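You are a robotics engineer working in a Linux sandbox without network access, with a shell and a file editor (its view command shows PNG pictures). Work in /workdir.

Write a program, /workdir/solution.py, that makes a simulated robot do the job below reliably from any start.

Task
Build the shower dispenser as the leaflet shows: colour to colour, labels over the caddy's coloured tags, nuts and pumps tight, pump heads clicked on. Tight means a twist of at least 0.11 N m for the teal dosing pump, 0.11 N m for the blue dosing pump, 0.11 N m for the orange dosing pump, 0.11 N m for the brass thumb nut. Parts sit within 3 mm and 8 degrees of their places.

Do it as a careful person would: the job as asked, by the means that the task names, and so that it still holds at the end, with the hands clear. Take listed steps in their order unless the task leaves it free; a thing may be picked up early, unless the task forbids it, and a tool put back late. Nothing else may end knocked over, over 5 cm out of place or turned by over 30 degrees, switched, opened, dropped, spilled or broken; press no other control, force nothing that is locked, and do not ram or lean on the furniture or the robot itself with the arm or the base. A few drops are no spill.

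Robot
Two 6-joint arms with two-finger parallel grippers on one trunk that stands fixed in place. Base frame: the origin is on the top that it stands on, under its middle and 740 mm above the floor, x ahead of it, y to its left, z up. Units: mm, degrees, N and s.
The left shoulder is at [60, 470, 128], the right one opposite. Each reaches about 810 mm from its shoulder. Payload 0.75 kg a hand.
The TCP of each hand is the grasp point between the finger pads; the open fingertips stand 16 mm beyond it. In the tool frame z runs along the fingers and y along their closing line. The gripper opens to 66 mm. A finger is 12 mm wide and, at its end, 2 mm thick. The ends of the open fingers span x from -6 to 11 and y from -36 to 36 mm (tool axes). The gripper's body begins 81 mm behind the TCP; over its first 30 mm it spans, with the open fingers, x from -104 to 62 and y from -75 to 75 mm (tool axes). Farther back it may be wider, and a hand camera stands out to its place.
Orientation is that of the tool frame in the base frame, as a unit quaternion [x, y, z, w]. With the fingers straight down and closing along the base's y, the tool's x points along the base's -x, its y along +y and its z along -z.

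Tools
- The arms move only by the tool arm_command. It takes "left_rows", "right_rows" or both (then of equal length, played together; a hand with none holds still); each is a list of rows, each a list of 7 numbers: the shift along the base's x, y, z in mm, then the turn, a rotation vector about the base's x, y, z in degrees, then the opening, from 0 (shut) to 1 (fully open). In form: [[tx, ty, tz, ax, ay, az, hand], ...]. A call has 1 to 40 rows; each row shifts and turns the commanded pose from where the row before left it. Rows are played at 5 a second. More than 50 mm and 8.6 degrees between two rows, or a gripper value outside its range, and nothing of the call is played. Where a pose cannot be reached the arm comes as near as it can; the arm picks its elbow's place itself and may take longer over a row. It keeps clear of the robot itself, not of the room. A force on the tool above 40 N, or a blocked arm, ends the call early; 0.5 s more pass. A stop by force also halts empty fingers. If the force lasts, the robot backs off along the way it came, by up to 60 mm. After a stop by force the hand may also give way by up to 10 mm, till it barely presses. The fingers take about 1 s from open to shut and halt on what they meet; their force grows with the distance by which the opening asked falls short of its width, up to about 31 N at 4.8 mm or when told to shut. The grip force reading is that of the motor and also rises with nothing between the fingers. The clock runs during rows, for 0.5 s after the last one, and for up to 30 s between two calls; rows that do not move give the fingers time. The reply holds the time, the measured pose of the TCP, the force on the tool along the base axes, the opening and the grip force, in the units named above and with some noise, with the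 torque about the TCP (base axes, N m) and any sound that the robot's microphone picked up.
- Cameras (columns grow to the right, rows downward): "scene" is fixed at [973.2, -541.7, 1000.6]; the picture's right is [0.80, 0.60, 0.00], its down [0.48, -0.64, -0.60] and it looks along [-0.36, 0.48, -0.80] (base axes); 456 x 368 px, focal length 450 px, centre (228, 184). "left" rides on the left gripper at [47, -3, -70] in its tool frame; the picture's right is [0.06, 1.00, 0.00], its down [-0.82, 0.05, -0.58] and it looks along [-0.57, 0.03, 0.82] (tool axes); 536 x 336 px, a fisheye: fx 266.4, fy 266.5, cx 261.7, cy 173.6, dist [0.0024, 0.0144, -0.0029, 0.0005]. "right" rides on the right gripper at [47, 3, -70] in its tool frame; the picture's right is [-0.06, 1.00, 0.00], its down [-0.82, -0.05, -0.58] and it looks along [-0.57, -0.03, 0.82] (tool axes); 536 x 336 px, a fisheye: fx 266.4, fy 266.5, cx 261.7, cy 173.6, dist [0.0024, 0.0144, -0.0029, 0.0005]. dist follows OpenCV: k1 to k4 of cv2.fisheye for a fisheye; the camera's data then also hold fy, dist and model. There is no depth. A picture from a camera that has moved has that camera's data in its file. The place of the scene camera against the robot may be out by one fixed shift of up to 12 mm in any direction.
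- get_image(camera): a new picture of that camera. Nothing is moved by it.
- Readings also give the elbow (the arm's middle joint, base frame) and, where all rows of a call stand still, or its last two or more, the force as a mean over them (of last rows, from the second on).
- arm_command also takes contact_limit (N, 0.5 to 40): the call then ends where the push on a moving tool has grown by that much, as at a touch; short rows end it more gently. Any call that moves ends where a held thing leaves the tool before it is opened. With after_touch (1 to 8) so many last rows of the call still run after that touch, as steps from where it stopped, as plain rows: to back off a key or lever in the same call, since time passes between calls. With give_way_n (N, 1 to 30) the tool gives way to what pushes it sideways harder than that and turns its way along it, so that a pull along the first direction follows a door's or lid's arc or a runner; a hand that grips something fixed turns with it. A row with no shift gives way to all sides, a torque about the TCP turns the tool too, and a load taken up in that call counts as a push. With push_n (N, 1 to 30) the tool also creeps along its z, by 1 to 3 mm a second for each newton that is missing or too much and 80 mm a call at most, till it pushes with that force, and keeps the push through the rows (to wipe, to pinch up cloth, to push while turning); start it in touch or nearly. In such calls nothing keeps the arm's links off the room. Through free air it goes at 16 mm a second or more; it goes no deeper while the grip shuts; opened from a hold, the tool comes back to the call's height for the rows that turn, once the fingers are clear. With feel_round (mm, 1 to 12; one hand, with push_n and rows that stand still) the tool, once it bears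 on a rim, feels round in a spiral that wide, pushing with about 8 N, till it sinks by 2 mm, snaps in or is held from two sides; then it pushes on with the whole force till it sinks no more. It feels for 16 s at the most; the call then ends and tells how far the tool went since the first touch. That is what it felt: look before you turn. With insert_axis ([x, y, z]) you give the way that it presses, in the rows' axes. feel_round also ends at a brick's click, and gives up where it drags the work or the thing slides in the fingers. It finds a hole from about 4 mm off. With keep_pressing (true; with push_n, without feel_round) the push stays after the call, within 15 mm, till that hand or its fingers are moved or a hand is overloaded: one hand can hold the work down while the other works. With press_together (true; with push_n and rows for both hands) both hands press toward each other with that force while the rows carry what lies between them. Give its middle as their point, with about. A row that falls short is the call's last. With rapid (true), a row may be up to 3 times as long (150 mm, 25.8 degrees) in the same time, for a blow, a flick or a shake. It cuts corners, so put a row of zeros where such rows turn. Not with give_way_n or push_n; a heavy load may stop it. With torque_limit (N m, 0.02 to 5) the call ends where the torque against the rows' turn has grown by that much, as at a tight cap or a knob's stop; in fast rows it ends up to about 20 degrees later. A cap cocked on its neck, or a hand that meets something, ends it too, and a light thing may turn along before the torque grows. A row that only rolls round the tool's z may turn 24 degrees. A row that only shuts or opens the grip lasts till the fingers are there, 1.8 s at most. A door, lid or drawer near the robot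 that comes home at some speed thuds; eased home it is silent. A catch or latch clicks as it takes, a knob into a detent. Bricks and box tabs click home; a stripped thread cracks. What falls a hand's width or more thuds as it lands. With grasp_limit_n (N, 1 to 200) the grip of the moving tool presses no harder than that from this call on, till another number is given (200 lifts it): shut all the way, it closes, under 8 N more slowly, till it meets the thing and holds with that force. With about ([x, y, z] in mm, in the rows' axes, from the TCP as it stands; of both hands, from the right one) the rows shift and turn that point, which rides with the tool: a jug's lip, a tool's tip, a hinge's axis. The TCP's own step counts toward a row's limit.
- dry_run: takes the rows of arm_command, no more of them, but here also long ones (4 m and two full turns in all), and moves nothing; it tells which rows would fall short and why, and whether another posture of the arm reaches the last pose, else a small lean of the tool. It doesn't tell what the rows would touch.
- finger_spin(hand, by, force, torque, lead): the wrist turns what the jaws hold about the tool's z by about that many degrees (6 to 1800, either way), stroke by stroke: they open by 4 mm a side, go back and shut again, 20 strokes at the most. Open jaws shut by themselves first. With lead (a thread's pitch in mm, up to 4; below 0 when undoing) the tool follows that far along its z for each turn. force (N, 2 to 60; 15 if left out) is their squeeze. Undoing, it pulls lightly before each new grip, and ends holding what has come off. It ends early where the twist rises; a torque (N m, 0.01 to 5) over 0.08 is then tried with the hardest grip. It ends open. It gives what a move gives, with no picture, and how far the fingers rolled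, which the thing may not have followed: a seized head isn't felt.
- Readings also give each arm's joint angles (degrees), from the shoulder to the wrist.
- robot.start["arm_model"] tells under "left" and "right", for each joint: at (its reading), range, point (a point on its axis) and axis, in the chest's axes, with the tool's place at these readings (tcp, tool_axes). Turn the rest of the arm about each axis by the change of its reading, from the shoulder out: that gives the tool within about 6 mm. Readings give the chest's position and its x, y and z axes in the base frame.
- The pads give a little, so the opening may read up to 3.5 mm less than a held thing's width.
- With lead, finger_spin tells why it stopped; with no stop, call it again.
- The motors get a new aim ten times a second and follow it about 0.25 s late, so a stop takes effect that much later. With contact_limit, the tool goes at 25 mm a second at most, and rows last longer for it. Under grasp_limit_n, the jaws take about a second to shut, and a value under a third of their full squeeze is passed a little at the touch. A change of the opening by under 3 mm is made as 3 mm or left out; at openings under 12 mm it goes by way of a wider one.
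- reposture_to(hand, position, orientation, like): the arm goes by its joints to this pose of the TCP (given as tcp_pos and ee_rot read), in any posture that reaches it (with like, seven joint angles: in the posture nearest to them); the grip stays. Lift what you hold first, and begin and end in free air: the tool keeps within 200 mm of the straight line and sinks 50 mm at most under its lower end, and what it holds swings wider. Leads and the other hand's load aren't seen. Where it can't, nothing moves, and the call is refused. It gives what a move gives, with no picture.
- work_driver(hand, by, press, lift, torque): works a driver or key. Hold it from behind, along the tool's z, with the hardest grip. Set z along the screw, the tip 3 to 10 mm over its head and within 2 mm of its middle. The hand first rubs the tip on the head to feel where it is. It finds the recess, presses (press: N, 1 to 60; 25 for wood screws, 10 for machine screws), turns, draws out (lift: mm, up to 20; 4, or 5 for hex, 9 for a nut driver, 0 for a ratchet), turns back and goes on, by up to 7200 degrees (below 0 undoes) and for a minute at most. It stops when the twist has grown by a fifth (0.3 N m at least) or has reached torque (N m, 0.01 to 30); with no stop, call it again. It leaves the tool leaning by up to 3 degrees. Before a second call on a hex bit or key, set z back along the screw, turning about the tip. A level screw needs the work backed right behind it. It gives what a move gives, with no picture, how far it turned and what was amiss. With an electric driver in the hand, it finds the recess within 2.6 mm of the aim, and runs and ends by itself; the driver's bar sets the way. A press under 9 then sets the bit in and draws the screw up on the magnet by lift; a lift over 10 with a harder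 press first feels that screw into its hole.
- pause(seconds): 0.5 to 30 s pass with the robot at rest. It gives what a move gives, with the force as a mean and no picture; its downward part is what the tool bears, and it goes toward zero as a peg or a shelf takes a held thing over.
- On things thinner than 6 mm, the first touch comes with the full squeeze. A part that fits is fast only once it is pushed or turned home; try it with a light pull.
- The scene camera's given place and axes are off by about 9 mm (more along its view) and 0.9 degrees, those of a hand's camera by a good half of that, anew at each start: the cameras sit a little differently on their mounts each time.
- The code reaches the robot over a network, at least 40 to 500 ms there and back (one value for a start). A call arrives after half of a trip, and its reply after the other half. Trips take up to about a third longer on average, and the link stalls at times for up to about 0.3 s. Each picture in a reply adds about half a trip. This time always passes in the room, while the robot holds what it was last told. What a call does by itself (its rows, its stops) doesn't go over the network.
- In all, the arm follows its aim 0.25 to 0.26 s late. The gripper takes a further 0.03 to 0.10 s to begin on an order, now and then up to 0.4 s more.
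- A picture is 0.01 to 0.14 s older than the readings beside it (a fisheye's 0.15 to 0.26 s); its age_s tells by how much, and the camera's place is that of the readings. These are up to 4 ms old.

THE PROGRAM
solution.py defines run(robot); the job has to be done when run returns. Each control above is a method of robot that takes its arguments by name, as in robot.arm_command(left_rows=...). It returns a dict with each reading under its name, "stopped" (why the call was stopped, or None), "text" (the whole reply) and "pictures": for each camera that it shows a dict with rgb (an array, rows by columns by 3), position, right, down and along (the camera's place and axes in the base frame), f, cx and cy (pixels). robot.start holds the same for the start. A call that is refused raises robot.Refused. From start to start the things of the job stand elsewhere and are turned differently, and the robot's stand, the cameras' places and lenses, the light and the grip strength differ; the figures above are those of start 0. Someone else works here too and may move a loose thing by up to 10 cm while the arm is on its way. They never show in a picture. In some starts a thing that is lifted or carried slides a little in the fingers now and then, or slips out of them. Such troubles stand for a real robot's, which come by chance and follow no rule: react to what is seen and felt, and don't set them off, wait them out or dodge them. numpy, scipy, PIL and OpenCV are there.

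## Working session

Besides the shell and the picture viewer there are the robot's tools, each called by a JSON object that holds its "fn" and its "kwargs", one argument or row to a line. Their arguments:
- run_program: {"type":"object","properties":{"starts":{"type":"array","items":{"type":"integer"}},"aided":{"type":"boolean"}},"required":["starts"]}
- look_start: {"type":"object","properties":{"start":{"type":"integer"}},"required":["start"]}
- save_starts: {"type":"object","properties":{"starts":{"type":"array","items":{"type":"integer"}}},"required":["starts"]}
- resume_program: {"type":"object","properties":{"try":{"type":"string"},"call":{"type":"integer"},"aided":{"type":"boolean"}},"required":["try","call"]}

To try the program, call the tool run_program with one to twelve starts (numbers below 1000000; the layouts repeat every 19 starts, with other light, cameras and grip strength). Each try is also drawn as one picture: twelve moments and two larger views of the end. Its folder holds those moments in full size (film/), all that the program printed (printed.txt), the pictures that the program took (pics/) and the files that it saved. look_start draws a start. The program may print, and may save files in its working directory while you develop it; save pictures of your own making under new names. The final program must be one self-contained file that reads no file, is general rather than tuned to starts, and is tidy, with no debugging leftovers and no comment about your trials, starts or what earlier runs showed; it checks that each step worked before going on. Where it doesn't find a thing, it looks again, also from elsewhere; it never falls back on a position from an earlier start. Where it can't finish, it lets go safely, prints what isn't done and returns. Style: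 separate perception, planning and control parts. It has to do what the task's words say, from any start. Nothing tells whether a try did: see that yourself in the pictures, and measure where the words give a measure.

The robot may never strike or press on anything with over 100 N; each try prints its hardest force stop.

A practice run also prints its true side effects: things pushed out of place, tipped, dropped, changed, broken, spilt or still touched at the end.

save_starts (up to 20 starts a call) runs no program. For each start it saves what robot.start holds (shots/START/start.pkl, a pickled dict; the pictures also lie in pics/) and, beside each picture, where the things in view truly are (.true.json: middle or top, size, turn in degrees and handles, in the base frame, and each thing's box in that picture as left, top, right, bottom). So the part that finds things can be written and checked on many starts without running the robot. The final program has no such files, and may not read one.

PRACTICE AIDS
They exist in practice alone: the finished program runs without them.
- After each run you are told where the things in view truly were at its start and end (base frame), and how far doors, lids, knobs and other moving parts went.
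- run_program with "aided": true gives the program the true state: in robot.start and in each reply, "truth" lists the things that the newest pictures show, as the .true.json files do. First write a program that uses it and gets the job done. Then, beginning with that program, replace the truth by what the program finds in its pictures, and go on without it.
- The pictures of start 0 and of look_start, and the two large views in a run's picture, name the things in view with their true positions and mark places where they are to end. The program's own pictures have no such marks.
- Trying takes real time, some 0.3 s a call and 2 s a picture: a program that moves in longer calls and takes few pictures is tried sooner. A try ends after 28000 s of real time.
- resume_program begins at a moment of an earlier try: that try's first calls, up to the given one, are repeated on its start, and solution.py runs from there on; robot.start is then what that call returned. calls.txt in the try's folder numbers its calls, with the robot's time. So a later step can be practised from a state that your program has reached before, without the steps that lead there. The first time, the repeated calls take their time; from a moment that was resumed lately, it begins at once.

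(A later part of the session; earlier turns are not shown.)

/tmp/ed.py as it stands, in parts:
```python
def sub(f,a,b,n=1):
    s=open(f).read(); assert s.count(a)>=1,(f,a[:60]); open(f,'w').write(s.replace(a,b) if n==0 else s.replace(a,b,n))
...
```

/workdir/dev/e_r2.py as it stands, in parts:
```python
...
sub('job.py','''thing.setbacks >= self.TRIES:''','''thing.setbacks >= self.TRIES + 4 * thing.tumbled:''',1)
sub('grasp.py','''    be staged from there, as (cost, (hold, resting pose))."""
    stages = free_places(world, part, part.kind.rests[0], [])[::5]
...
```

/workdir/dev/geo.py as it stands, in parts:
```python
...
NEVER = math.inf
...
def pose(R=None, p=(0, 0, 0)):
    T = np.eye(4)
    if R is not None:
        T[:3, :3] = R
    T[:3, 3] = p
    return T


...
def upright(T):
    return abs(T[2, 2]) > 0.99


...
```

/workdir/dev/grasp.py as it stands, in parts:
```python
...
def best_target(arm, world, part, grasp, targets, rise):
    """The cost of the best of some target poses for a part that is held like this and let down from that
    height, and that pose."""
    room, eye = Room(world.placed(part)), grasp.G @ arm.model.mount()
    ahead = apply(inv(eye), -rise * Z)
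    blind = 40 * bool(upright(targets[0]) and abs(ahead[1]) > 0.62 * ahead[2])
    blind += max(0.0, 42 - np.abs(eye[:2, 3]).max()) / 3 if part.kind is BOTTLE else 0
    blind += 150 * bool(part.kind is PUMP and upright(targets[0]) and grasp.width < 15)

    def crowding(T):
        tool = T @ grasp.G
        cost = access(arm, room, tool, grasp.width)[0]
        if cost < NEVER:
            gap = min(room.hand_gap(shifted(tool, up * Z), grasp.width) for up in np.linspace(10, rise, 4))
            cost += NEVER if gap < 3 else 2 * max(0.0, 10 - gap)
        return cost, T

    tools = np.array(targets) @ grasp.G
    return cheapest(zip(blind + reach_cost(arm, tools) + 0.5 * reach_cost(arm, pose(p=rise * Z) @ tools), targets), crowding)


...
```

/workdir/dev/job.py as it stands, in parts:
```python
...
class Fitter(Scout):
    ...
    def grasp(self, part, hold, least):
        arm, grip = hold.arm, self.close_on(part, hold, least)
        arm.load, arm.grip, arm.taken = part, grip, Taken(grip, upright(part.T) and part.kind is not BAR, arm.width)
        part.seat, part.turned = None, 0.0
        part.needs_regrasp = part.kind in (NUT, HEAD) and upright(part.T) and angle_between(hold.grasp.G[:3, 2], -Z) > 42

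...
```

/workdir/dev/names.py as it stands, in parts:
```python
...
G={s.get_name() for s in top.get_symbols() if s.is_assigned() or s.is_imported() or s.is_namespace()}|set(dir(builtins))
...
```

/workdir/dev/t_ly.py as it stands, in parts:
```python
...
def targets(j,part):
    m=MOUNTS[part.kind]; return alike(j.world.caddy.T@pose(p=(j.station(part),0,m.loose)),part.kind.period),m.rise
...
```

```bash
cd /workdir/dev; for s in 3007 3008 3010; do echo == $s; ./lg 048_start$s 60 400 | grep -E "DROPPED|relocate|RESULT|HELD| seen |bore|SLID|load" | cut -c1-150; done
```

```text
== 3007
#66 seen blue pump head left True [0.4 0.0 -0.2 -0.0 0.1 0.2] 0.66
#76 DROPPED blue pump head [489.5 -68.7 48.9] || true [561.0, -125.0, 9.0] yaw 141.0 tilt 90
#86 relocate blue pump head False 0.47 [556.5 -118.6 9.6] [0.6 0.8 -0.1] || true [561.0, -125.0, 9.0] yaw 141.0 tilt 90
#97 relocate blue pump head False 0.49 [557.9 -119.0 9.3] [0.6 0.8 0.0] || true [561.0, -125.0, 9.0] yaw 141.0 tilt 90
#99 seen blue pump head right True [0.5 0.1 -1.2 -1.2 0.5 0.3] 0.63
#114 bore 0.93
#114 seen blue pump head left True [-0.2 -1.0 -0.5 1.6 0.8 -0.8] 0.58
#119 load True [-1.1 0.9 2.1 5.4 6.0 -0.4] (0.77 0.63) 42.20
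#127 bore 0.98
#127 seen blue pump head left True [-1.7 0.5 -0.5 -0.2 0.0 -0.1] 0.62
#139 HELD [-1.5 0.7 179.0 0.2 0.3 0.1] || true [ -2.    1.3 179. ] yaw 0 tilt 1 caddy [363.0, 25.0] 90.0
#147 bore 0.95
#148 RESULT ok blue pump head || true [299.0, 435.0, 9.0] yaw 0.0 tilt 0
#150 seen first nut left True [0.0 0.3 0.0 -0.0 -0.1 -0.0] 0.70
#156 load True [0.5 0.2 -1.3 -0.2 0.0 -2.8] (0.74 0.72) 23.40
#156 RESULT failed first nut ble
    j.travel(arm,arm.model.joints_for(tool)); arm.set_fingers(60); part.T,arm.load=T,None
#165 seen second nut left True [-0.1 -0.5 -0.0 0.1 0.1 0.0] 0.70
#170 load True [0.2 0.1 -2.5 -0.4 0.0 -1.0] (0.75 0.62) 23.70
#175 DROPPED second nut [501.0 82.3 62.1] || true [517.0, 127.0, 8.0] yaw -143.0 tilt 180
#184 bore 0.36
#185 relocate second nut False 0.69 [519.0 129.5 7.9] [-0.0 -0.0 -1.0] || true [517.0, 127.0, 8.0] yaw -143.0 tilt 180
#187 bore 0.42
#187 seen second nut left True [0.2 -0.4 0.1 -0.2 0.2 0.0] 0.68
#192 load True [0.3 0.2 -3.9 -0.1 -0.3 0.4] (0.74 0.47) 24.60
#199 bore 0.42
#201 bore 0.33
#201 seen second nut left True [0.1 -0.0 0.4 -0.0 -0.0 -0.0] 0.69
#208 load True [-1.4 0.0 2.2 0.4 0.3 -0.8] (0.81 0.80) 23.40
#212 bore 0.38
#223 relocate second nut False 0.62 [452.9 5.9 12.5] [-0.5 -0.9 0.0] || true [450.0, 4.0, 13.0] yaw 147.0 tilt 86
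#226 bore 0.99
#226 seen second nut right True [-0.5 -0.9 -0.0 -2.8 1.4 -0.7] 0.69
#233 load True [1.1 -0.0 -0.8 2.1 -3.2 -2.1] (0.74 0.70) 24.60
#234 HELD [120.0 1.5 156.2 -4.5 -1.7 -177.4] || true [121.   2. 155.] yaw -133 tilt 1 caddy [363.0, 25.0] 90.0
#241 bore 0.99
#242 RESULT ok second nut || true [296.0, -403.0, 13.0] yaw 144.0 tilt 86
== 3008
#62 seen orange pump left True [0.2 -0.4 0.1 0.2 -2.9 -0.0] 0.30
#68 load True [1.5 -0.0 0.3 -1.1 2.3 -0.6] (0.38 0.24 0.39) 30.90
#77 seen caddy left True [-0.9 2.4 0.5 -0.0 0.3 -0.0] 0.61
#93 seen blue pump head left True [-0.3 0.2 -0.7 -0.0 -0.1 0.3] 0.56
#105 DROPPED blue pump head [488.9 -68.6 51.1] || true [486.0, -1.0, 9.0] yaw 30.0 tilt 180
#114 bore 0.25
#115 relocate blue pump head False 0.56 [484.5 -8.0 7.3] [-0.0 0.0 -1.0] || true [486.0, -1.0, 9.0] yaw 30.0 tilt 180
#118 bore 0.23
#118 seen blue pump head left True [1.8 -1.3 -0.7 -0.2 -0.1 -0.6] 0.64
#141 relocate blue pump head False 0.41 [456.5 -81.9 10.9] [0.3 -1.0 -0.0] || true [467.0, -84.0, 20.0] yaw -179.0 tilt 90
#144 seen blue pump head right True [2.0 0.2 -0.9 1.0 -1.9 -11.1] 0.62
#149 load True [-4.7 -0.4 0.9 0.3 -52.8 0.8] (0.64 0.29) 17.20
#168 seen blue pump head right True [0.4 0.3 -0.4 -1.9 -1.4 -0.4] 0.68
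#173 load True [-0.1 0.4 -1.7 0.5 15.2 1.1] (0.73 0.64) 17.20
#182 bore 0.96
#182 seen blue pump head right True [0.9 -0.2 -0.6 -1.4 1.7 1.4] 0.63
#187 load True [-0.1 -0.6 -0.4 -2.1 -0.1 -1.1] (0.64 0.63) 42.20
#194 bore 0.98
#196 bore 0.98
#196 seen blue pump head right True [-0.2 -0.5 -0.1 0.1 -0.0 0.5] 0.68
#204 HELD [-0.3 -0.6 180.9 -0.2 0.1 0.1] || true [  0.   -0.7 180. ] yaw 0 tilt 1 caddy [346.0, 35.0] 90.0
#211 bore 0.99
#212 RESULT ok blue pump head || true [306.0, -550.0, 9.0] yaw 0.0 tilt 0
#215 seen first nut left True [-0.4 0.1 -0.1 0.1 -0.2 0.0] 0.70
#221 RESULT failed first nut ble
    j.travel(arm,arm.model.joints_for(tool)); arm.set_fingers(60); part.T,arm.load=T,None
#230 seen second nut left True [-0.5 -0.4 -0.1 -0.1 -0.1 -0.0] 0.71
#236 load True [1.5 -0.2 -0.4 0.2 -0.0 -2.4] (0.75 0.70) 24.80
#241 DROPPED second nut [506.9 93.5 62.7] || true [441.0, 46.0, 13.0] yaw 11.0 tilt 86
#251 relocate second nut False 0.73 [435.0 47.4 12.5] [0.2 -1.0 -0.1] || true [441.0, 46.0, 13.0] yaw 11.0 tilt 86
#254 bore 0.13
#254 seen second nut right True [3.3 -16.2 -1.4 -174.9 -36.8 1.1] 0.71
#264 bore 0.99
#264 seen second nut left True [0.1 0.6 -0.1 1.6 -0.1 0.4] 0.71
#269 load True [0.4 -0.3 -2.4 -0.3 3.6 -2.5] (0.69 0.63) 24.80
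#271 load True [0.1 0.2 0.6 0.4 -7.0 4.0] (0.78 0.77) 24.80
#272 HELD [118.9 -1.3 150.2 -5.1 8.4 118.0] || true [117.   1. 148.] yaw 29 tilt 7 caddy [346.0, 35.0] 90.0
#278 bore 0.92
#279 RESULT ok second nut || true [451.0, 87.0, 13.0] yaw 89.0 tilt 86
== 3010
#63 seen blue pump head left True [0.4 0.4 -0.1 -0.0 0.1 -0.0] 0.64
#73 DROPPED blue pump head [493.0 -68.2 48.9] || true [552.0, -42.0, 9.0] yaw -44.0 tilt 180
#82 bore 0.32
#83 relocate blue pump head False 0.64 [542.6 -54.1 7.2] [-0.0 0.0 -1.0] || true [552.0, -42.0, 9.0] yaw -44.0 tilt 180
#85 bore 0.24
#85 seen blue pump head right True [0.9 2.6 -1.2 0.1 -0.1 -0.3] 0.55
#97 bore 0.29
#100 bore 0.24
#100 seen blue pump head left True [0.5 -1.3 -0.5 -0.1 -0.1 0.2] 0.69
#123 relocate blue pump head False 0.41 [477.8 -6.9 7.5] [-0.4 -0.9 -0.0] || true [488.0, -7.0, 9.0] yaw -25.0 tilt 90
#125 seen blue pump head left True [2.3 -0.4 -1.3 0.1 1.1 -0.3] 0.64
#132 load True [1.9 -0.6 -4.2 -0.0 0.1 -0.1] (0.63 0.53) 17.10
#135 HELD [2.9 -0.3 179.8 0.3 0.4 -0.0] || true [  4.    1.3 180. ] yaw 0 tilt 1 caddy [356.0, 30.0] 90.0
#143 RESULT ok blue pump head || true [302.0, 218.0, 9.0] yaw -90.0 tilt 90
#145 seen first nut left True [-0.2 0.7 -0.2 0.1 0.0 0.0] 0.72
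#150 load True [1.9 -0.2 -4.1 -0.0 0.1 0.3] (0.75 0.71) 24.80
#150 RESULT failed first nut ble
    j.travel(arm,arm.model.joints_for(tool)); arm.set_fingers(60); part.T,arm.load=T,None
#158 seen second nut left True [-0.1 -0.2 -0.1 0.1 -0.1 0.0] 0.67
#169 DROPPED second nut [506.9 93.5 68.5] || true [499.0, 118.0, 13.0] yaw 155.0 tilt 86
#179 relocate second nut False 0.59 [497.2 115.7 12.1] [0.9 -0.4 -0.1] || true [499.0, 118.0, 13.0] yaw 155.0 tilt 86
#181 bore 0.96
#181 seen second nut left True [15.4 -7.0 -2.3 -73.8 -161.6 -4.3] 0.64
#191 bore 0.99
#191 seen second nut left True [0.1 -0.6 -0.1 -0.3 -0.3 -2.3] 0.70
#199 HELD [120.2 2.1 150.1 0.7 3.3 -179.8] || true [118.   3. 147.] yaw -175 tilt 2 caddy [356.0, 30.0] 90.0
#201 load True [-2.3 -0.0 1.5 1.1 -1.6 1.7] (0.76 0.51) 24.80
#205 bore 0.94
#206 RESULT ok second nut || true [296.0, 403.0, 13.0] yaw -175.0 tilt 86
```

```bash
cd /workdir/dev && python - <<'E'
from ed import *
sub('grasp.py','''    height, and that pose."""
    room, eye =''','''    height, and that pose. It cannot be stood on a finger."""
    if upright(targets[0]) and abs(grasp.G[2, 1]) > 0.9:
        return NEVER, None
    room, eye =''',1)
E
./final.sh; python names.py ../solution.py | grep -v "^unused [a-zA-Z_0-9]* [a-z_]* [0-9]*$"; grep -nE "note\(|tru\(|checkpoint|#D|#R|open\(|pickle|truth" ../solution.py; awk 'length>132' ../solution.py; wc ../solution.py; sed -n 1,40p ../solution.py; tail -22 ../solution.py; mkdir -p old/b0910 && cp geo.py kin.py shapes.py things.py room.py camera.py calib.py eyes.py plan.py grasp.py control.py job.py old/b0910/; cp ../solution.py old/final_049.py; diff old/final_044.py ../solution.py | grep "^>" | cut -c1-140
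```

```text
2817 /workdir/solution.py
unused globals ['run']
unused methods/attrs []
unknown self attrs set()
  2817  18237 143660 ../solution.py
"""Builds the shower dispenser: bottles into the caddy, then the locking bar, its nuts, the pumps and their heads.

The file runs from models (geometry, kinematics, shapes) through perception, planning and control to the job itself.
Things are found by fitting their shapes to the edges in the pictures, and arms and cameras are calibrated on the same
fits. Each step is checked; one that meets a setback is tried again after a new look.
"""

import collections
import copy
import functools
import itertools
import math
import time

import cv2
import numpy as np
from scipy.optimize import linear_sum_assignment
from scipy.spatial.transform import Rotation


class Setback(Exception):
    """A step did not go as planned; lost is the thing, if any, that has to be looked for anew."""

    def __init__(self, message, lost=None):
        super().__init__(message)
        self.lost = lost


# ======================================================================================
# Geometry (mm, degrees; a pose is a 4 x 4 matrix)
# ======================================================================================

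X, Y, Z = np.eye(3)
NEVER = math.inf


def length(v):
    return float(np.linalg.norm(v))


        self.persist(lambda _: self.read_tags(), [world.caddy])
        for parts in (world.bottles, [world.bar], world.nuts, world.pumps, world.heads):
            self.persist(self.fit, parts)

    def finish(self):
        """Empties the hands and takes them aside, and prints what is not done."""
        self.attempt(self.free_hands)
        for arm in self.arms:
            if arm.load:
                self.attempt(self.put_down, arm)
            self.attempt(self.park, arm)
        left = [part.name for part in self.world.parts if not part.done]
        print(f"Not done: {', '.join(left)}." if left else "The dispenser is built.")


def run(robot):
    job = Job(robot)
    try:
        job.build()
    except Exception as trouble:
        print(f"Giving up: {trouble}.")
    job.finish()
>     s.ring(at_height(circle(3.4, sides=16)[::-1], 0), -Z, "dark")
> UNDER_RACK, FROM_BELOW = range(-60, -34, 5), range(120, 241, 10)
>            across(10, 25.6, ALL_ROUND, 2.5) + across(13, 25.6, ALL_ROUND, 2.5, 15, leans=UNDER_RACK)
>            + across(5, 25.6, ALL_ROUND, 0, 30, leans=FROM_BELOW) + by_the_rim(8, 16, -3, 30))
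>             [(UPRIGHT, 9, 360, 1), (rx(180), 9, 360, 0.8)] + [(LYING @ rz(roll), 11.5, 360, 0.8) for roll in (-14, 90, 194)],
>             + across(14, 23, BESIDE_NOZZLE + [48, 132, 228, 312], 3, 15, leans=UNDER_RACK)
>             + across(5, 23, BESIDE_NOZZLE, 0, 30, leans=FROM_BELOW) + by_the_rim(9, 18, -3, 45)
>             + [grip._replace(G=pose(rz(turn)) @ grip.G) for turn in (-14, 14) for grip in across(16, 43, (0, 180), 3, 40, -10)])
>     """A thing and where it was last seen (T). A nut or head that got lost after it was handled may lie any way up
>     (tumbled). Once a thing is fitted: where it sits in the caddy's frame (seat), how it is turned there (swivel), how
>     far it has been screwed down (turned), and whether it is tight or has clicked on (fast)."""
>         self.label_read = self.handled = self.tumbled = self.needs_regrasp = self.fast = self.done = False
>     if not upright(T) and kind in (NUT, HEAD):
>         return np.linalg.norm(np.vstack([T[:3, :3].T * (3, 3, 0.4), T[:3, :3].T * (2, 2, 6)]), axis=1)
> def middle_light(view, end):
>     """How light the middle of a face is against the rest of it. The face lies in the xy plane of the pose end."""
>     points = apply(end, np.stack(np.meshgrid(grid(6, 0.75), grid(6, 0.75), [0]), -1)[:, :, 0])
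>     light = cv2.GaussianBlur(sample(view.rgb, view.pixels_of(points)).max(2), (0, 0), 1.5)
>     return light[3:-3, 3:-3].min() / (np.median(light) + 1e-6)
> 
> 
>                 odds = rest.odds ** (0.2 if thing.tumbled else 1)
>                     rough.append((score * odds, T, near, odds))
>         for _, T, near, odds in (lead for lead in rough[:7] if lead[0] > 0.5 * rough[0][0]):
>             fits.append((proof * odds, T, seen))
>     def read_bore(self, part, view):
>         """Turns the frame of a nut or head end for end if a close picture shows the dark bore on top, or none underneath."""
>         facing, top = unit(view.camera[:3, 3] - part.heart()) @ part.T[:3, 2], pose(ry(180), 2 * part.kind.heart)
>         end = part.T @ top if facing > 0 else part.T
>         if abs(facing) > 0.35 and in_plain_sight(view, apply(end, 7 * np.array([X, -X, Y, -Y])), self.world.placed(part)).all():
>             light = middle_light(view, end)
>             part.T = part.T @ top if (light < 0.55 if facing > 0 else light > 0.85) else part.T
> 
>             if thing.tumbled:
>                 self.read_bore(thing, views[0])
>     height, and that pose. It cannot be stood on a finger."""
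>     if upright(targets[0]) and abs(grasp.G[2, 1]) > 0.9:
>         return NEVER, None
>     """Poses in which a part can rest like this on the bare table, well clear of everything and, if it may roll, of the
>     table's ends."""
>     far = 405 if part.tumbled and abs(rest.turn[2, 2]) < 0.9 else 540
>              for y in range(-far, far + 1, 45) if room.gap(np.array([(x, y, 10, 25.0)])) > 20 for heading in range(0, 360, 30))
> def plan_staging(arms, world, part, choices, targets, rise, keep_out, rest=None):
>     places = np.array(free_places(world, part, rest or part.kind.rests[0], keep_out))
> def plan_detour(arms, world, part, choices):
>     """For a part that has fallen awkwardly: the best way to set it down as it lies, or on another side, so that it can
>     be staged from there, as (cost, (hold, resting pose)). One that is upside down is first tipped over on to its side."""
>     as_it_lies = Rest(part.T[:3, :3], part.heart()[2] - world.floor(part.heart()), 360, 1)
>     if part.T[2, 2] < -0.7:
>         tipped = free_places(world, part, Rest(ry(-105) @ rz(90), part.kind.bulk + 3.5, 360, 1), [])
>         direct = plan_transfer(world, part, choices, tipped, SET_DOWN_RISE)
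>         some = [rolled for T in tipped[::5] for rolled in alike(T, part.kind.period)]
>         return direct if direct[1] else plan_staging(arms, world, part, choices, some, SET_DOWN_RISE, [], as_it_lies)
>     stages = free_places(world, part, part.kind.rests[0], [])[::5]
>     return min((plan_staging(arms, world, part, choices, stages, SET_DOWN_RISE, [], rest)
>                 for rest in [as_it_lies] + part.kind.rests[1:]), key=lambda plan: plan[0])
> 
> 
>     def look_closer(self, part, views):
>         """Sees from close by which way up a part lies that these views show."""
>         for view in self.look_from(part, part.heart(), unit(Z + 0.3 * rz(120 * part.setbacks) @ X), 170):
>             self.eyes.find([part], views + [view], [part.heart()])
>             if part.T is not None:
>                 self.eyes.check(part, [view])
> 
>         part.tumbled = part.handled and part.kind in (NUT, HEAD)
>             if part.T is not None and part.tumbled:
>                 self.look_closer(part, views)
>         arm.strain, part.handled = np.zeros(6), True
>             if min(cost, staged) == NEVER and choices and not arm:
>                 staged, staging = plan_detour(self.arms, world, part, choices)
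>             if thing.setbacks >= self.TRIES + 4 * thing.tumbled:
```

{"fn": "run_program", "kwargs": {
  "starts": [1014,1017,1018,1019]
}}

```text
start 1014: the program ran to its end; ended at 1653 s after 703 calls; force stops 0; side effects: none; picture: runs/049_start1014/film.png
truly, at the start (base frame, mm): dispenser caddy middle [461.0, -1.0, 64.0], turned 107.0 degrees; teal pump bottle middle [611.0, -281.0, 65.0], turned 84.0 degrees; blue pump bottle middle [555.0, -337.0, 65.0], turned -94.0 degrees; orange pump bottle middle [448.0, -265.0, 65.0], turned 84.0 degrees; locking bar middle [529.0, -394.0, 19.0], turned 174.0 degrees; teal dosing pump middle [412.0, 458.0, 19.0], turned -171.0 degrees; teal pump head middle [520.0, 256.0, 13.0], turned 83.0 degrees; blue dosing pump middle [400.0, 201.0, 15.0], turned 165.0 degrees; blue pump head middle [489.0, 346.0, 13.0], turned -82.0 degrees; orange dosing pump middle [593.0, 415.0, 19.0], turned 146.0 degrees; orange pump head middle [534.0, 388.0, 13.0], turned 85.0 degrees; brass thumb nut middle [593.0, 274.0, 12.0], turned 83.0 degrees; brass thumb nut middle [602.0, 353.0, 12.0], turned 83.0 degrees; dispenser leaflet middle [209.0, 46.0, 133.0], turned 94.0 degrees; pump bottle tray middle [536.0, -324.0, 8.0], turned 84.0 degrees
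truly, at the end (base frame, mm): dispenser caddy middle [357.0, 46.0, 64.0], turned 88.0 degrees; teal pump bottle middle [354.0, -20.0, 70.0], turned 88.0 degrees; blue pump bottle middle [357.0, 46.0, 70.0], turned 87.0 degrees; orange pump bottle middle [359.0, 112.0, 70.0], turned 88.0 degrees; locking bar middle [357.0, 46.0, 113.0], turned 88.0 degrees; teal dosing pump middle [354.0, -20.0, 93.0], turned 69.0 degrees; teal pump head middle [364.0, -21.0, 156.0], turned 86.0 degrees; blue dosing pump middle [357.0, 46.0, 93.0], turned 54.0 degrees; blue pump head middle [367.0, 45.0, 156.0], turned 87.0 degrees; orange dosing pump middle [359.0, 112.0, 93.0], turned 162.0 degrees; orange pump head middle [370.0, 111.0, 156.0], turned 88.0 degrees; brass thumb nut middle [352.0, -72.0, 124.0], turned 97.0 degrees; brass thumb nut middle [362.0, 164.0, 124.0], turned -158.0 degrees; pump parts tray middle [522.0, 323.0, 49.0], turned 84.0 degrees; pump bottle tray middle [536.0, -324.0, 8.0], turned 84.0 degrees
Setback: the left arm was stopped (stopped in row 9 (left hand): the held thing left the tool; the commanded pose is now the measured one).
The second nut is screwed down; the wrist read 0.33 N m.
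The first nut is screwed down; the wrist read 0.35 N m.
The teal pump is screwed down; the wrist read 0.29 N m.
The blue pump is screwed down; the wrist read 0.41 N m.
The orange pump is screwed down; the wrist read 0.46 N m.
The dispenser is built.

start 1017: the program ran to its end; ended at 1547 s after 743 calls; force stops 0; side effects: none; picture: runs/049_start1017/film.png
truly, at the start (base frame, mm): dispenser caddy middle [491.0, -3.0, 64.0], turned 92.0 degrees; teal pump bottle middle [585.0, -282.0, 65.0], turned 80.0 degrees; blue pump bottle middle [502.0, -325.0, 65.0], turned 173.0 degrees; orange pump bottle middle [423.0, -254.0, 65.0], turned 80.0 degrees; locking bar middle [495.0, -388.0, 19.0], turned 170.0 degrees; teal dosing pump middle [355.0, 325.0, 15.0], turned 22.0 degrees; teal pump head middle [505.0, 259.0, 13.0], turned 92.0 degrees; blue dosing pump middle [404.0, 170.0, 15.0], turned -90.0 degrees; blue pump head middle [502.0, 324.0, 13.0], turned 92.0 degrees; orange dosing pump middle [303.0, 175.0, 15.0], turned 149.0 degrees; orange pump head middle [467.0, 396.0, 13.0], turned 102.0 degrees; brass thumb nut middle [574.0, 287.0, 12.0], turned 92.0 degrees; brass thumb nut middle [571.0, 367.0, 12.0], turned 92.0 degrees; dispenser leaflet middle [179.0, -7.0, 133.0], turned 92.0 degrees; pump parts tray middle [497.0, 324.0, 49.0], turned 92.0 degrees; pump bottle tray middle [507.0, -319.0, 8.0], turned 80.0 degrees
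truly, at the end (base frame, mm): dispenser caddy middle [329.0, -15.0, 64.0], turned 89.0 degrees; teal pump bottle middle [328.0, -81.0, 70.0], turned 88.0 degrees; blue pump bottle middle [329.0, -14.0, 70.0], turned 88.0 degrees; orange pump bottle middle [330.0, 51.0, 70.0], turned 88.0 degrees; locking bar middle [328.0, -15.0, 113.0], turned -91.0 degrees; teal dosing pump middle [328.0, -81.0, 93.0], turned 59.0 degrees; teal pump head middle [338.0, -81.0, 156.0], turned 89.0 degrees; blue dosing pump middle [329.0, -14.0, 93.0], turned 117.0 degrees; blue pump head middle [339.0, -15.0, 156.0], turned 89.0 degrees; orange dosing pump middle [330.0, 51.0, 93.0], turned 58.0 degrees; orange pump head middle [340.0, 51.0, 156.0], turned 88.0 degrees; brass thumb nut middle [327.0, -133.0, 124.0], turned -64.0 degrees; brass thumb nut middle [331.0, 103.0, 124.0], turned -159.0 degrees; pump parts tray middle [497.0, 324.0, 49.0], turned 92.0 degrees; pump bottle tray middle [507.0, -319.0, 8.0], turned 80.0 degrees
Setback: the left arm was stopped (stopped in row 6 (left hand): the held thing left the tool; the commanded pose is now the measured one).
The second nut is screwed down; the wrist read 0.29 N m.
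The first nut is screwed down; the wrist read 0.37 N m.
The teal pump is screwed down; the wrist read 0.44 N m.
The blue pump is screwed down; the wrist read 0.31 N m.
The orange pump is screwed down; the wrist read 0.48 N m.
The dispenser is built.

start 1018: the program ran to its end; ended at 1394 s after 566 calls; force stops 3, the hardest at 42 N; side effects: none; picture: runs/049_start1018/film.png
truly, at the start (base frame, mm): dispenser caddy middle [462.0, -5.0, 64.0], turned 78.0 degrees; teal pump bottle middle [576.0, -303.0, 65.0], turned 90.0 degrees; blue pump bottle middle [494.0, -303.0, 65.0], turned 90.0 degrees; orange pump bottle middle [412.0, -303.0, 65.0], turned 90.0 degrees; locking bar middle [505.0, -423.0, 19.0], turned 180.0 degrees; teal dosing pump middle [403.0, 255.0, 19.0], turned -22.0 degrees; teal pump head middle [515.0, 254.0, 13.0], turned 90.0 degrees; blue dosing pump middle [653.0, 148.0, 15.0], turned 145.0 degrees; blue pump head middle [478.0, 314.0, 13.0], turned -173.0 degrees; orange dosing pump middle [587.0, 417.0, 19.0], turned 52.0 degrees; orange pump head middle [508.0, 402.0, 13.0], turned 39.0 degrees; brass thumb nut middle [585.0, 280.0, 12.0], turned 90.0 degrees; brass thumb nut middle [585.0, 360.0, 12.0], turned 90.0 degrees; dispenser leaflet middle [182.0, 7.0, 133.0], turned 94.0 degrees; pump parts tray middle [510.0, 320.0, 49.0], turned 90.0 degrees; pump bottle tray middle [505.0, -353.0, 8.0], turned 90.0 degrees
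truly, at the end (base frame, mm): dispenser caddy middle [342.0, 31.0, 64.0], turned 83.0 degrees; teal pump bottle middle [334.0, -34.0, 70.0], turned 83.0 degrees; blue pump bottle middle [342.0, 31.0, 70.0], turned 81.0 degrees; orange pump bottle middle [351.0, 96.0, 70.0], turned 81.0 degrees; locking bar middle [343.0, 30.0, 113.0], turned -97.0 degrees; teal dosing pump middle [389.0, 288.0, 20.0], turned -28.0 degrees; teal pump head middle [517.0, 271.0, 13.0], turned 86.0 degrees; blue dosing pump middle [342.0, 31.0, 93.0], turned -66.0 degrees; blue pump head middle [484.0, 334.0, 13.0], turned -177.0 degrees; orange dosing pump middle [351.0, 96.0, 93.0], turned -12.0 degrees; orange pump head middle [520.0, 419.0, 13.0], turned 34.0 degrees; brass thumb nut middle [358.0, 148.0, 124.0], turned 129.0 degrees; brass thumb nut middle [327.0, -86.0, 124.0], turned 43.0 degrees; pump parts tray middle [517.0, 337.0, 49.0], turned 86.0 degrees; pump bottle tray middle [505.0, -353.0, 8.0], turned 90.0 degrees
The first nut is screwed down; the wrist read 0.21 N m.
The second nut is screwed down; the wrist read 0.44 N m.
Setback: the left arm did not arrive.
The blue pump is screwed down; the wrist read 0.30 N m.
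The orange pump is screwed down; the wrist read 0.41 N m.
Setback: the left arm was stopped (stopped in row 22 (left hand): the force on the tool passed its limit at 40 N (the readings are from after the stop); the commanded pose is now the measured one).
Setback: the left arm did not arrive.
Setback: the left arm was stopped (stopped in row 13 (left hand): the force on the tool passed its limit at 42 N (the readings are from after the stop); the commanded pose is now the measured one).
Setback: the left arm was stopped (stopped in row 13 (left hand): the force on the tool passed its limit at 41 N (the readings are from after the stop); the commanded pose is now the measured one).
Giving up: the left arm was stopped (stopped in row 13 (left hand): the force on the tool passed its limit at 41 N (the readings are from after the stop); the commanded pose is now the measured one).
Not done: teal pump, teal pump head, blue pump head, orange pump head.

start 1019: the program ran to its end; ended at 1510 s after 707 calls; force stops 0; side effects: none; picture: runs/049_start1019/film.png
truly, at the start (base frame, mm): dispenser caddy middle [485.0, -50.0, 64.0], turned 90.0 degrees; teal pump bottle middle [580.0, -320.0, 65.0], turned 90.0 degrees; blue pump bottle middle [501.0, -340.0, 65.0], turned 12.0 degrees; orange pump bottle middle [416.0, -320.0, 65.0], turned 90.0 degrees; locking bar middle [510.0, -440.0, 19.0], turned 180.0 degrees; teal dosing pump middle [589.0, 384.0, 18.0], turned 6.0 degrees; teal pump head middle [515.0, 204.0, 13.0], turned 90.0 degrees; blue dosing pump middle [704.0, 101.0, 5.0], turned -1.0 degrees; blue pump head middle [520.0, 260.0, 13.0], turned -28.0 degrees; orange dosing pump middle [370.0, 329.0, 15.0], turned -32.0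 degrees; orange pump head middle [515.0, 336.0, 13.0], turned 90.0 degrees; brass thumb nut middle [585.0, 230.0, 12.0], turned 90.0 degrees; brass thumb nut middle [585.0, 310.0, 12.0], turned 90.0 degrees; dispenser leaflet middle [180.0, -50.0, 133.0], turned 90.0 degrees; pump parts tray middle [510.0, 270.0, 49.0], turned 90.0 degrees
truly, at the end (base frame, mm): dispenser caddy middle [323.0, -32.0, 64.0], turned 86.0 degrees; teal pump bottle middle [319.0, -98.0, 70.0], turned 86.0 degrees; blue pump bottle middle [323.0, -31.0, 70.0], turned 85.0 degrees; orange pump bottle middle [328.0, 35.0, 70.0], turned 86.0 degrees; locking bar middle [324.0, -31.0, 113.0], turned 86.0 degrees; teal dosing pump middle [319.0, -98.0, 93.0], turned 27.0 degrees; teal pump head middle [329.0, -98.0, 156.0], turned 85.0 degrees; blue dosing pump middle [323.0, -31.0, 93.0], turned 144.0 degrees; blue pump head middle [334.0, -32.0, 156.0], turned 86.0 degrees; orange dosing pump middle [328.0, 35.0, 93.0], turned 42.0 degrees; orange pump head middle [338.0, 34.0, 156.0], turned 86.0 degrees; brass thumb nut middle [316.0, -149.0, 124.0], turned -68.0 degrees; brass thumb nut middle [331.0, 86.0, 124.0], turned -172.0 degrees; pump bottle tray middle [510.0, -370.0, 8.0], turned 90.0 degrees; pump parts tray middle [509.0, 277.0, 49.0], turned 90.0 degrees
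The first nut is screwed down; the wrist read 0.38 N m.
The second nut is screwed down; the wrist read 0.35 N m.
The teal pump is screwed down; the wrist read 0.45 N m.
The blue pump is screwed down; the wrist read 0.44 N m.
The orange pump is screwed down; the wrist read 0.29 N m.
The dispenser is built.
```

```bash
cd /workdir/runs/049_start1018; ls | head; ls pics | wc -l; head -3 calls.txt | cut -c1-250; awk '$1>=330 && $1<=372' calls.txt | cut -c1-170; grep -n -i "stop" calls.txt | grep -vi torque | cut -c1-220; cat /workdir/dev/upics.py
```

```text
calls.txt
film
film.png
pics
printed.txt
solution.py
292
1 3.4 s arm_command
2 7.8 s arm_command
3 8.3 s get_image
330 755.6 s get_image
331 757.0 s arm_command
332 758.4 s arm_command
333 767.1 s arm_command
334 768.4 s arm_command
335 772.2 s arm_command
336 772.6 s get_image
337 773.9 s arm_command
338 775.2 s arm_command
339 776.4 s arm_command
340 777.7 s arm_command
341 778.9 s arm_command
342 780.2 s arm_command
343 786.2 s arm_command
344 787.5 s arm_command
345 791.5 s arm_command
346 791.9 s get_image
347 793.6 s arm_command
348 794.9 s arm_command
349 796.3 s arm_command
350 802.2 s arm_command
351 803.5 s arm_command
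352 807.5 s arm_command
353 807.8 s get_image
354 809.2 s arm_command
355 810.5 s arm_command
356 811.9 s arm_command
357 820.2 s arm_command
358 821.4 s arm_command
359 825.5 s arm_command
360 825.9 s get_image
361 827.2 s arm_command
362 830.3 s arm_command
363 831.5 s arm_command
364 832.6 s arm_command
365 833.0 s get_image
366 834.3 s arm_command
367 835.8 s arm_command
368 837.1 s arm_command
369 838.4 s arm_command
370 839.6 s arm_command
371 841.0 s arm_command
372 843.3 s arm_command
import sys,glob,json,os
from job import *
np.set_printoptions(precision=0,suppress=True,linewidth=200)
def upics(run):
    d='/workdir/runs/'+run
    G=[l.split() for l in open(d+'/calls.txt') if 'get_image' in l]
    F=sorted([f for f in glob.glob(d+'/pics/*.json') if not os.path.basename(f).startswith('000')],key=lambda f:int(os.path.basename(f).split('_')[0]))
    assert len(G)==len(F),(len(G),len(F))
    return [(int(g[0]),float(g[1]),f) for g,f in zip(G,F)]
def tool_of(f):
    J=json.load(open(f)); side=f.split('_')[-1][:-5]
    if side=='scene': return side,None,None
    s=1 if side=='left' else -1
    M=np.array([[0.06*s,1,0],[-0.82,0.05*s,-0.58],[-0.57,0.03*s,0.82]]).T; u,_,v=np.linalg.svd(M)
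    T=pose(np.array([J['right'],J['down'],J['along']]).T,np.array(J['position']))@inv(pose(u@v,np.array([47,-3*s,-70.])))
    return side,T,ik(side,T)
if __name__=='__main__':
    for n,t,f in upics(sys.argv[1]):
        if int(sys.argv[2])<=n<=int(sys.argv[3]):
            side,T,q=tool_of(f)
            print(n,t,os.path.basename(f),*([] if T is None else [T[:3,3],q,'elbow',chain(side,q)[2][2]]))
```

View /workdir/runs/049_start1018/film.png

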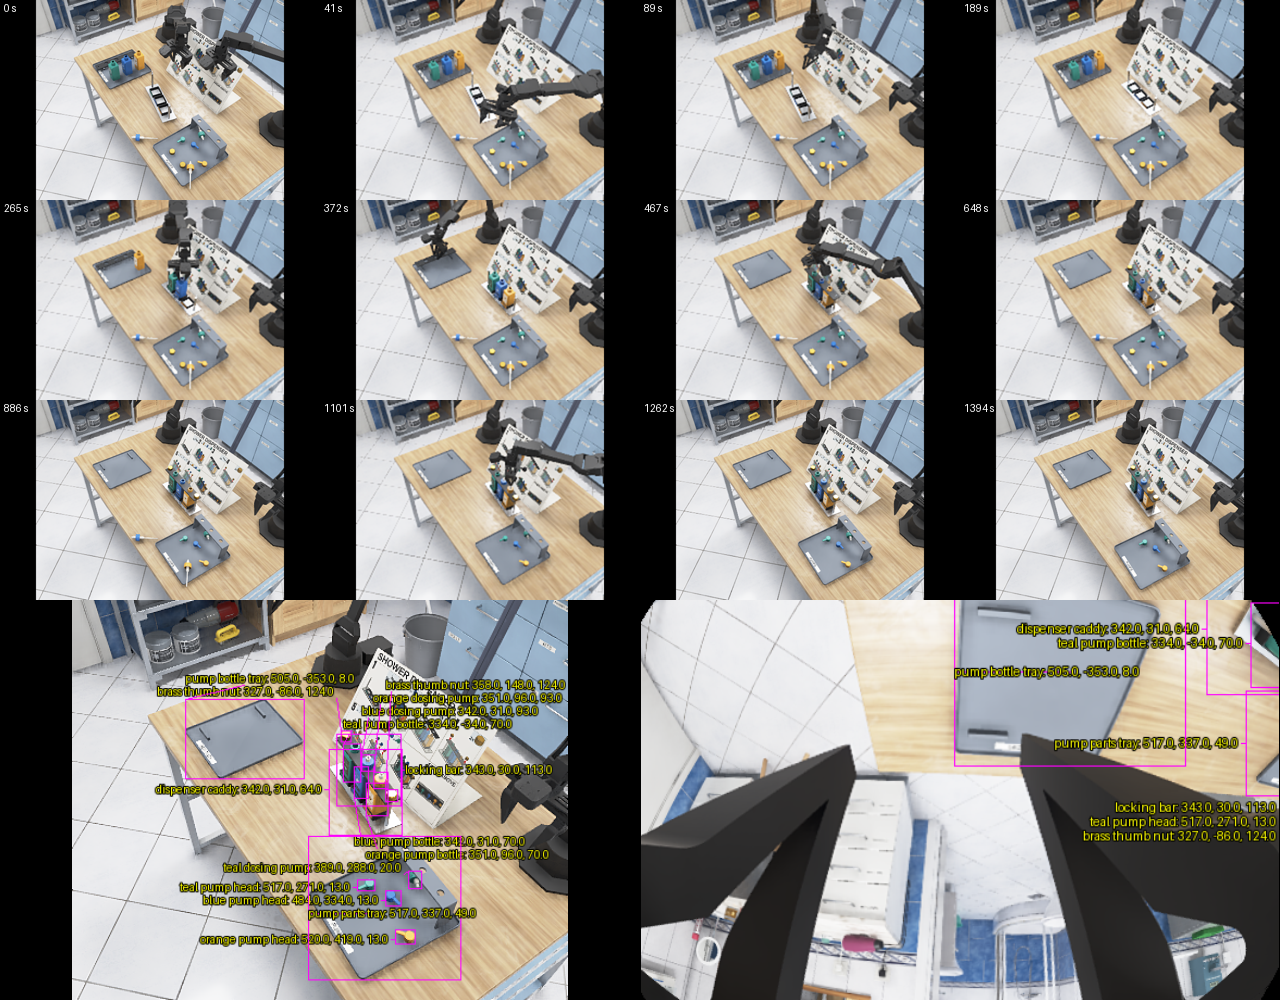

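```bash
cd /workdir/dev; python upics.py 049_start1018 372 400; echo; python upics.py 049_start1018 505 566;  awk '$1>=372 && $1<=392 || $1>=510' ../runs/049_start1018/calls.txt | tr '\n' ';' | sed 's/arm_command/A/g; s/get_image/I/g'; cat room.py plan.py | sed -n 1,190p
```

```text
373 843.6 416_left.json [352. 147. 187.] [49. 16. 76. -3. 90. -0.] elbow [153. 362. 399.]
378 886.0 422_scene.json
380 890.1 424_left.json [310.  91. 228.] [58. 17. 67. -2. 93. -2.] elbow [137. 348. 397.]
382 894.2 426_left.json [298.  72. 232.] [ 70.  13.  76. -25.  83. -66.] elbow [104. 351. 406.]
384 900.5 428_left.json [330.  91. 227.] [46. 14. 74. 21. 83. 62.] elbow [152. 375. 404.]
386 910.1 430_left.json [650. 150.  62.] [ 27.  45.  60.   8.  35. -16.] elbow [287. 354. 297.]
392 919.5 436_left.json [677. 127.  30.] [ 28.  57.  44.   8.  39. -16.] elbow [311. 338. 242.]
394 923.3 438_left.json [489.   6.  44.] [ 38.  47.  60.  40.  54. -75.] elbow [267. 310. 287.]
399 931.6 443_left.json [489.  37.  60.] [ 35.  43.  67.  43.  55. -81.] elbow [263. 330. 309.]

511 1151.7 559_left.json [354.  99. 138.] [52. 25. 71. -2. 85. 60.] elbow [171. 325. 373.]
521 1164.4 570_left.json [359. 103. 191.] [52. 25. 63. -3. 94. -0.] elbow [170. 329. 376.]
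526 1206.8 575_scene.json
528 1210.9 577_left.json [305.  95. 227.] [58. 16. 69. -2. 92. -2.] elbow [134. 353. 401.]
530 1215.0 579_left.json [297.  79. 235.] [ 69.  12.  77. -25.  83. -66.] elbow [103. 356. 408.]
532 1221.3 581_left.json [326.  96. 228.] [46. 13. 76. 21. 82. 62.] elbow [147. 381. 407.]
537 1261.8 586_scene.json
539 1265.9 588_left.json [308.  95. 226.] [57. 16. 69. -2. 92. -2.] elbow [136. 351. 399.]
541 1270.0 590_left.json [294.  79. 234.] [ 70.  12.  77. -25.  83. -65.] elbow [102. 356. 409.]
543 1276.5 592_left.json [327.  97. 228.] [46. 13. 76. 21. 83. 62.] elbow [148. 380. 407.]
548 1316.9 597_scene.json
550 1321.0 599_left.json [307.  95. 227.] [58. 16. 69. -2. 92. -2.] elbow [135. 352. 400.]
552 1325.1 601_left.json [295.  79. 235.] [ 70.  12.  77. -25.  83. -65.] elbow [102. 358. 409.]
554 1331.4 603_left.json [327.  97. 229.] [46. 13. 76. 21. 83. 61.] elbow [147. 381. 407.]
559 1372.5 608_scene.json
561 1376.6 610_left.json [308.  96. 229.] [57. 16. 69. -2. 92. -2.] elbow [135. 353. 400.]
563 1380.7 612_left.json [295.  81. 233.] [ 70.  12.  78. -25.  82. -66.] elbow [101. 359. 410.]
565 1387.0 614_left.json [326.  95. 229.] [46. 13. 75. 21. 83. 62.] elbow [148. 379. 406.]
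372 843.3 s A;373 843.6 s I;374 878.8 s A;375 879.9 s A;376 882.1 s A;377 885.7 s A;378 886.0 s I;379 889.8 s A;380 890.1 s I;381 893.9 s A;382 894.2 s I;383 900.2 s A;384 900.5 s I;385 909.8 s A;386 910.1 s I;387 912.2 s A;388 914.6 s A;389 915.9 s A;390 917.3 s A;391 919.2 s A;392 919.5 s I;510 1151.4 s A;511 1151.7 s I;512 1153.1 s A;513 1154.3 s A;514 1155.6 s A;515 1156.7 s A;516 1158.0 s A;517 1159.1 s A;518 1160.3 s A;519 1161.8 s A;520 1164.1 s A;521 1164.4 s I;522 1199.7 s A;523 1200.8 s A;524 1203.0 s A;525 1206.5 s A;526 1206.8 s I;527 1210.6 s A;528 1210.9 s I;529 1214.7 s A;530 1215.0 s I;531 1221.0 s A;532 1221.3 s I;533 1254.6 s A;534 1255.7 s A;535 1257.9 s A;536 1261.4 s A;537 1261.8 s I;538 1265.5 s A;539 1265.9 s I;540 1269.6 s A;541 1270.0 s I;542 1276.1 s A;543 1276.5 s I;544 1309.8 s A;545 1310.9 s A;546 1313.1 s A;547 1316.6 s A;548 1316.9 s I;549 1320.7 s A;550 1321.0 s I;551 1324.7 s A;552 1325.1 s I;553 1331.1 s A;554 1331.4 s I;555 1364.8 s A;556 1366.5 s A;557 1368.7 s A;558 1372.2 s A;559 1372.5 s I;560 1376.3 s A;561 1376.6 s I;562 1380.4 s A;563 1380.7 s I;564 1386.7 s A;565 1387.0 s I;566 1394.3 s A;from things import *
# ======================================================================================
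# Clearance
# ======================================================================================

BODY = np.array(
    [(x, y, -103, 22) for x in (-23, 23) for y in (-53, -27, 0, 27, 53)]
    + [(x, y, -84, 3) for x in (-42, 0, 42) for y in (-72, -36, 36, 72)]
    + [(47, 0, -76, 18), (42, 0, -105, 22), (0, 0, -145, 45), (0, 0, -200, 48), (-55, 0, -103, 22)]
    + [(-82, y, z, 22) for y in (-6, 6) for z in (-103, -120)] + [(-100, y, -85, 4) for y in (-21, 21)], float)


@functools.lru_cache(None)
def finger_spheres(opening):
    """Small spheres (centre and radius, tool frame) over the surface of the fingers."""
    spheres = []
    for z in (15.5, 10, 4, -4, -14, -26, -40, -55, -70):
        x0, x1, y0, y1 = (np.interp(-z, -FINGER[:, 0], FINGER[:, k]) for k in (1, 2, 3, 4))
        radius = np.interp(z, (-70, 0, 16), (4, 1, 0.5))
        spheres += [(x, sign * (opening / 2 + y), z, radius) for sign in (-1, 1) for x in np.linspace(x0 - 1, x1 + 1, 3)
                    for y in (y0 + radius, y1)]
    return np.array(spheres)


@functools.lru_cache(None)
def shape_spheres(shape):
    _, first = np.unique(np.round(shape.points / 9), axis=0, return_index=True)
    return np.c_[shape.points[first], np.ones(len(first))]


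def moved(T, spheres):
    return np.c_[apply(T, spheres[:, :3]), spheres[:, 3]]


class Room:
    """The table and some placed shapes, to keep clear of, or to brush by no more than the leeway."""

    FAR = 25.0

    def __init__(self, placed, table=0.0, leeway=0.0):
        boxes = np.array([box for shape, _ in placed for box in shape.boxes]).reshape(-1, 7)
        frames = np.array([T for shape, T in placed for _ in shape.boxes]).reshape(-1, 4, 4)
        self.axes = frames[:, :3, :3]
        self.centres = (self.axes @ boxes[:, :3, None])[..., 0] + frames[:, :3, 3]
        self.half, self.corner, self.table, self.leeway = boxes[:, 3:6], boxes[:, 6:], table, leeway

    def distances(self, points, near=slice(None)):
        """Distance of each point (columns) from each box (rows)."""
        out = np.abs((points - self.centres[near, None]) @ self.axes[near]) - self.half[near, None]
        corner = self.corner[near]
        a, b = out[..., 0] + corner, out[..., 1] + corner
        flat = np.hypot(np.maximum(a, 0), np.maximum(b, 0)) + np.minimum(np.maximum(a, b), 0) - corner
        return np.hypot(np.maximum(flat, 0), np.maximum(out[..., 2], 0)) + np.minimum(np.maximum(flat, out[..., 2]), 0)

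    def gap(self, spheres):
        points, radii = spheres[:, :3], spheres[:, 3]
        middle = points.mean(0)
        near = self.distances(middle[None])[:, 0] < (np.linalg.norm(points - middle, axis=1) + radii).max() + self.FAR
        least = min(self.FAR, (points[:, 2] - radii).min() - self.table)
        return self.leeway + (min(least, (self.distances(points, near) - radii).min()) if near.any() else least)

    def hand_gap(self, T, opening):
        return min(self.gap(moved(T, finger_spheres(round(opening)))), self.gap(moved(T, BODY)) - 3)

    def upper_arm_gap(self, side, q):
        """Clearance of the upper arm and the elbow, for joint angles or a stack of them."""
        points = upper_arm(side, q)
        nearest = self.distances(points.reshape(-1, 3)).min(0, initial=NEVER)
        return (nearest.reshape(points.shape[:-1]) - (30, 30, 40)).min(-1)

    def arm_gap(self, side, q, T, opening):
        """Clearance of the whole arm from the room, and of the hand from the forearm."""
        elbow, wrist = chain(side, q)[2][2:4]
        forearm = np.c_[np.linspace(wrist, elbow, 7), np.full(7, 42.0)]
        block = np.linalg.norm(forearm[1:, :3] - apply(T, (-82, 0, -120)), axis=1).min() - 60
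        return min(self.hand_gap(T, opening), self.gap(forearm), self.upper_arm_gap(side, q), block)
from eyes import *
# ======================================================================================
# Planning: postures, routes and viewpoints
# ======================================================================================


def reach_cost(arm, T):
    """For a tool pose, or a stack of them: a cost for coming near the ends of the joints' ranges or the stretched
    arm, for a wrist that is nearly straight or bent back, and for an elbow close to what stands beside the arm."""
    q = arm.model.rough_joints(T)
    low, high = np.array([-150, -90, 42, -65, 30, -145]), np.array([150, 62, 155, 65, 105, 145])
    strain = np.maximum(np.maximum(low - q, q - high), 0).clip(max=45) @ (1, 1, 0.7, 0.2, 0.6, 0.4)
    gap = arm.beside.upper_arm_gap(arm.side, q)
    return np.where(within_limits(q, 5) & (gap > 0), strain + 2 * np.maximum(18 - gap, 0), NEVER)[()]


def ranked(options, surcharge, count=1000):
    """The best few of some (cost, option) pairs, as (cost, detail), once surcharge(option), which is dear to work
    out, has added its (cost, detail) to them."""
    best = []
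    for cost, option in sorted(options, key=lambda pair: pair[0]):
        if cost >= (best[-1][0] if len(best) == count else NEVER):
            break
        extra, detail = surcharge(option)
        if cost + extra < NEVER:
            best = sorted(best + [(cost + extra, detail)], key=lambda pair: pair[0])[:count]
    return best


def cheapest(options, surcharge):
    return (ranked(options, surcharge, 1) or [(NEVER, None)])[0]


def rises(arm, q):
    """Ways up from a posture, as (cost, waypoints): straight, leaning the tool outward or drawing it in where the arm
    runs out of reach; after a step to one side; or from the shoulder alone."""
    T, ways = arm.model.tool(q), [(0, [q])]
    outward = unit((T[:3, 3] - SHOULDER[arm.side]) * (1, 1, 0))
    for give in (np.r_[0, 0, 0, 3 * np.cross(outward, Z)], np.r_[-10 * outward, 0, 0, 0]):
        way, given = [q], 0
        for height in range(30, 241, 30):
            for given in range(given, 16):
                higher = arm.model.rough_joints(stepped(shifted(T, height * Z), given * give))
                if within_limits(higher, 2) and higher[2] > min(q[2], 32) - 3:
                    break
            if not within_limits(higher) or np.abs(higher - way[-1]).max() > 40:
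                break
            way = way + [higher]
            if height in (30, 60, 120, 180, 240) and (given or give[3:].any()):
                ways.append((height + 4 * given, way))
    for heading in range(0, 360, 90):
        way = [q] + [arm.model.rough_joints(shifted(T, 40 * rz(heading) @ outward + up * Z)) for up in (5, 60, 120, 180)]
        if within_limits(np.array(way), 2).all() and np.abs(np.diff(way, axis=0)).max() < 40:
            ways.append((350, way))
    return ways + [(100 + 9 * angle, [q, q - angle * np.eye(6)[1]]) for angle in (13, 24, 36) if q[1] - angle > -85]


def route(arm, room, goal):
    """Joint waypoints that take the arm, with its load, clear of the room to the goal."""
    def measure(q):
        T = arm.model.tool(q)
        load = room.gap(moved(T @ arm.grip, shape_spheres(arm.load.shape))) if arm.load else room.FAR
        return min(room.arm_gap(arm.side, q, T, max(arm.width, arm.opening)), load), T[:3, 3]

    ends = [measure(arm.q), measure(goal)]

    @functools.lru_cache(None)
    def shortfall(a, b):
        worst = 0.0
        for q in np.linspace(a, b, 2 + int((np.abs(np.subtract(a, b)) / (2, 2, 3, 5, 4, 8)).max())):
            gap, place = measure(q)
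            worst = max(worst, min([18] + [g - 1 + 0.15 * length(place - p) for g, p in ends]) - gap)
            if worst > 13:
                return NEVER
        return worst

    def danger(way):
        worst = 0.0
        for a, b in zip(way, way[1:]):
            worst = max(worst, shortfall(tuple(a), tuple(b)) if worst < NEVER else worst)
        return 60 * worst, way[1:]

    ups, downs = rises(arm, arm.q), rises(arm, goal)
    _, way = cheapest([(c + d, up + down[::-1]) for c, up in ups for d, down in downs], danger)
    if way is None:
        raise Setback(f"no clear way for the {arm.side} arm")
    return way


def looking_at(arm, target, distance, outward, sideways, roll, aside=0.0):
    """The tool's pose, with these leans (away from the shoulder, and across) and this roll, in which the camera
    sees a target just over the fingertips, or that many degrees to the side."""
    R = rz(azimuth(target - SHOULDER[arm.side])) @ ry(-outward) @ rx(sideways) @ ry(180) @ rz(roll)
    return pose(R, target - R @ apply(arm.model.mount(), distance * unit(ry(aside) @ (0, -0.27, 1))))


def best_stand(arm, room, options):
    """The best of some (cost, tool pose) pairs that is clear of the room, as (cost, joint angles)."""
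    def crowding(T):
        q = arm.model.rough_joints(T)
        return (0 if q[4] > 0 and room.arm_gap(arm.side, q, T, FULL_OPENING) > 20 else NEVER), q

    return cheapest([(cost + 0.3 * reach_cost(arm, T), T) for cost, T in options], crowding)


def viewpoint(arm, room, target, distance, outward, sideways, roll):
    """Joint angles from which the camera sees a target as nearly as may be in the wanted way; None if there are none."""
    options = [(abs(more) + farther / 3, looking_at(arm, target, distance + farther, outward + more, sideways, roll))
               for more in (0, 8, 16, 24, 34, 45, -10, -20) for farther in (0, 40, 90)]
    return best_stand(arm, room, options)[1]


def vantage(arms, world, subject, target, direction, distance):
    """An arm and joint angles from which its camera has a free sight of a target on the subject, from about this
```

{"fn": "save_starts", "kwargs": {
  "starts": [1018]
}}

```text
shots/1018: start.pkl, pics/000_scene.true.json, pics/000_right.true.json, pics/000_left.true.json
```

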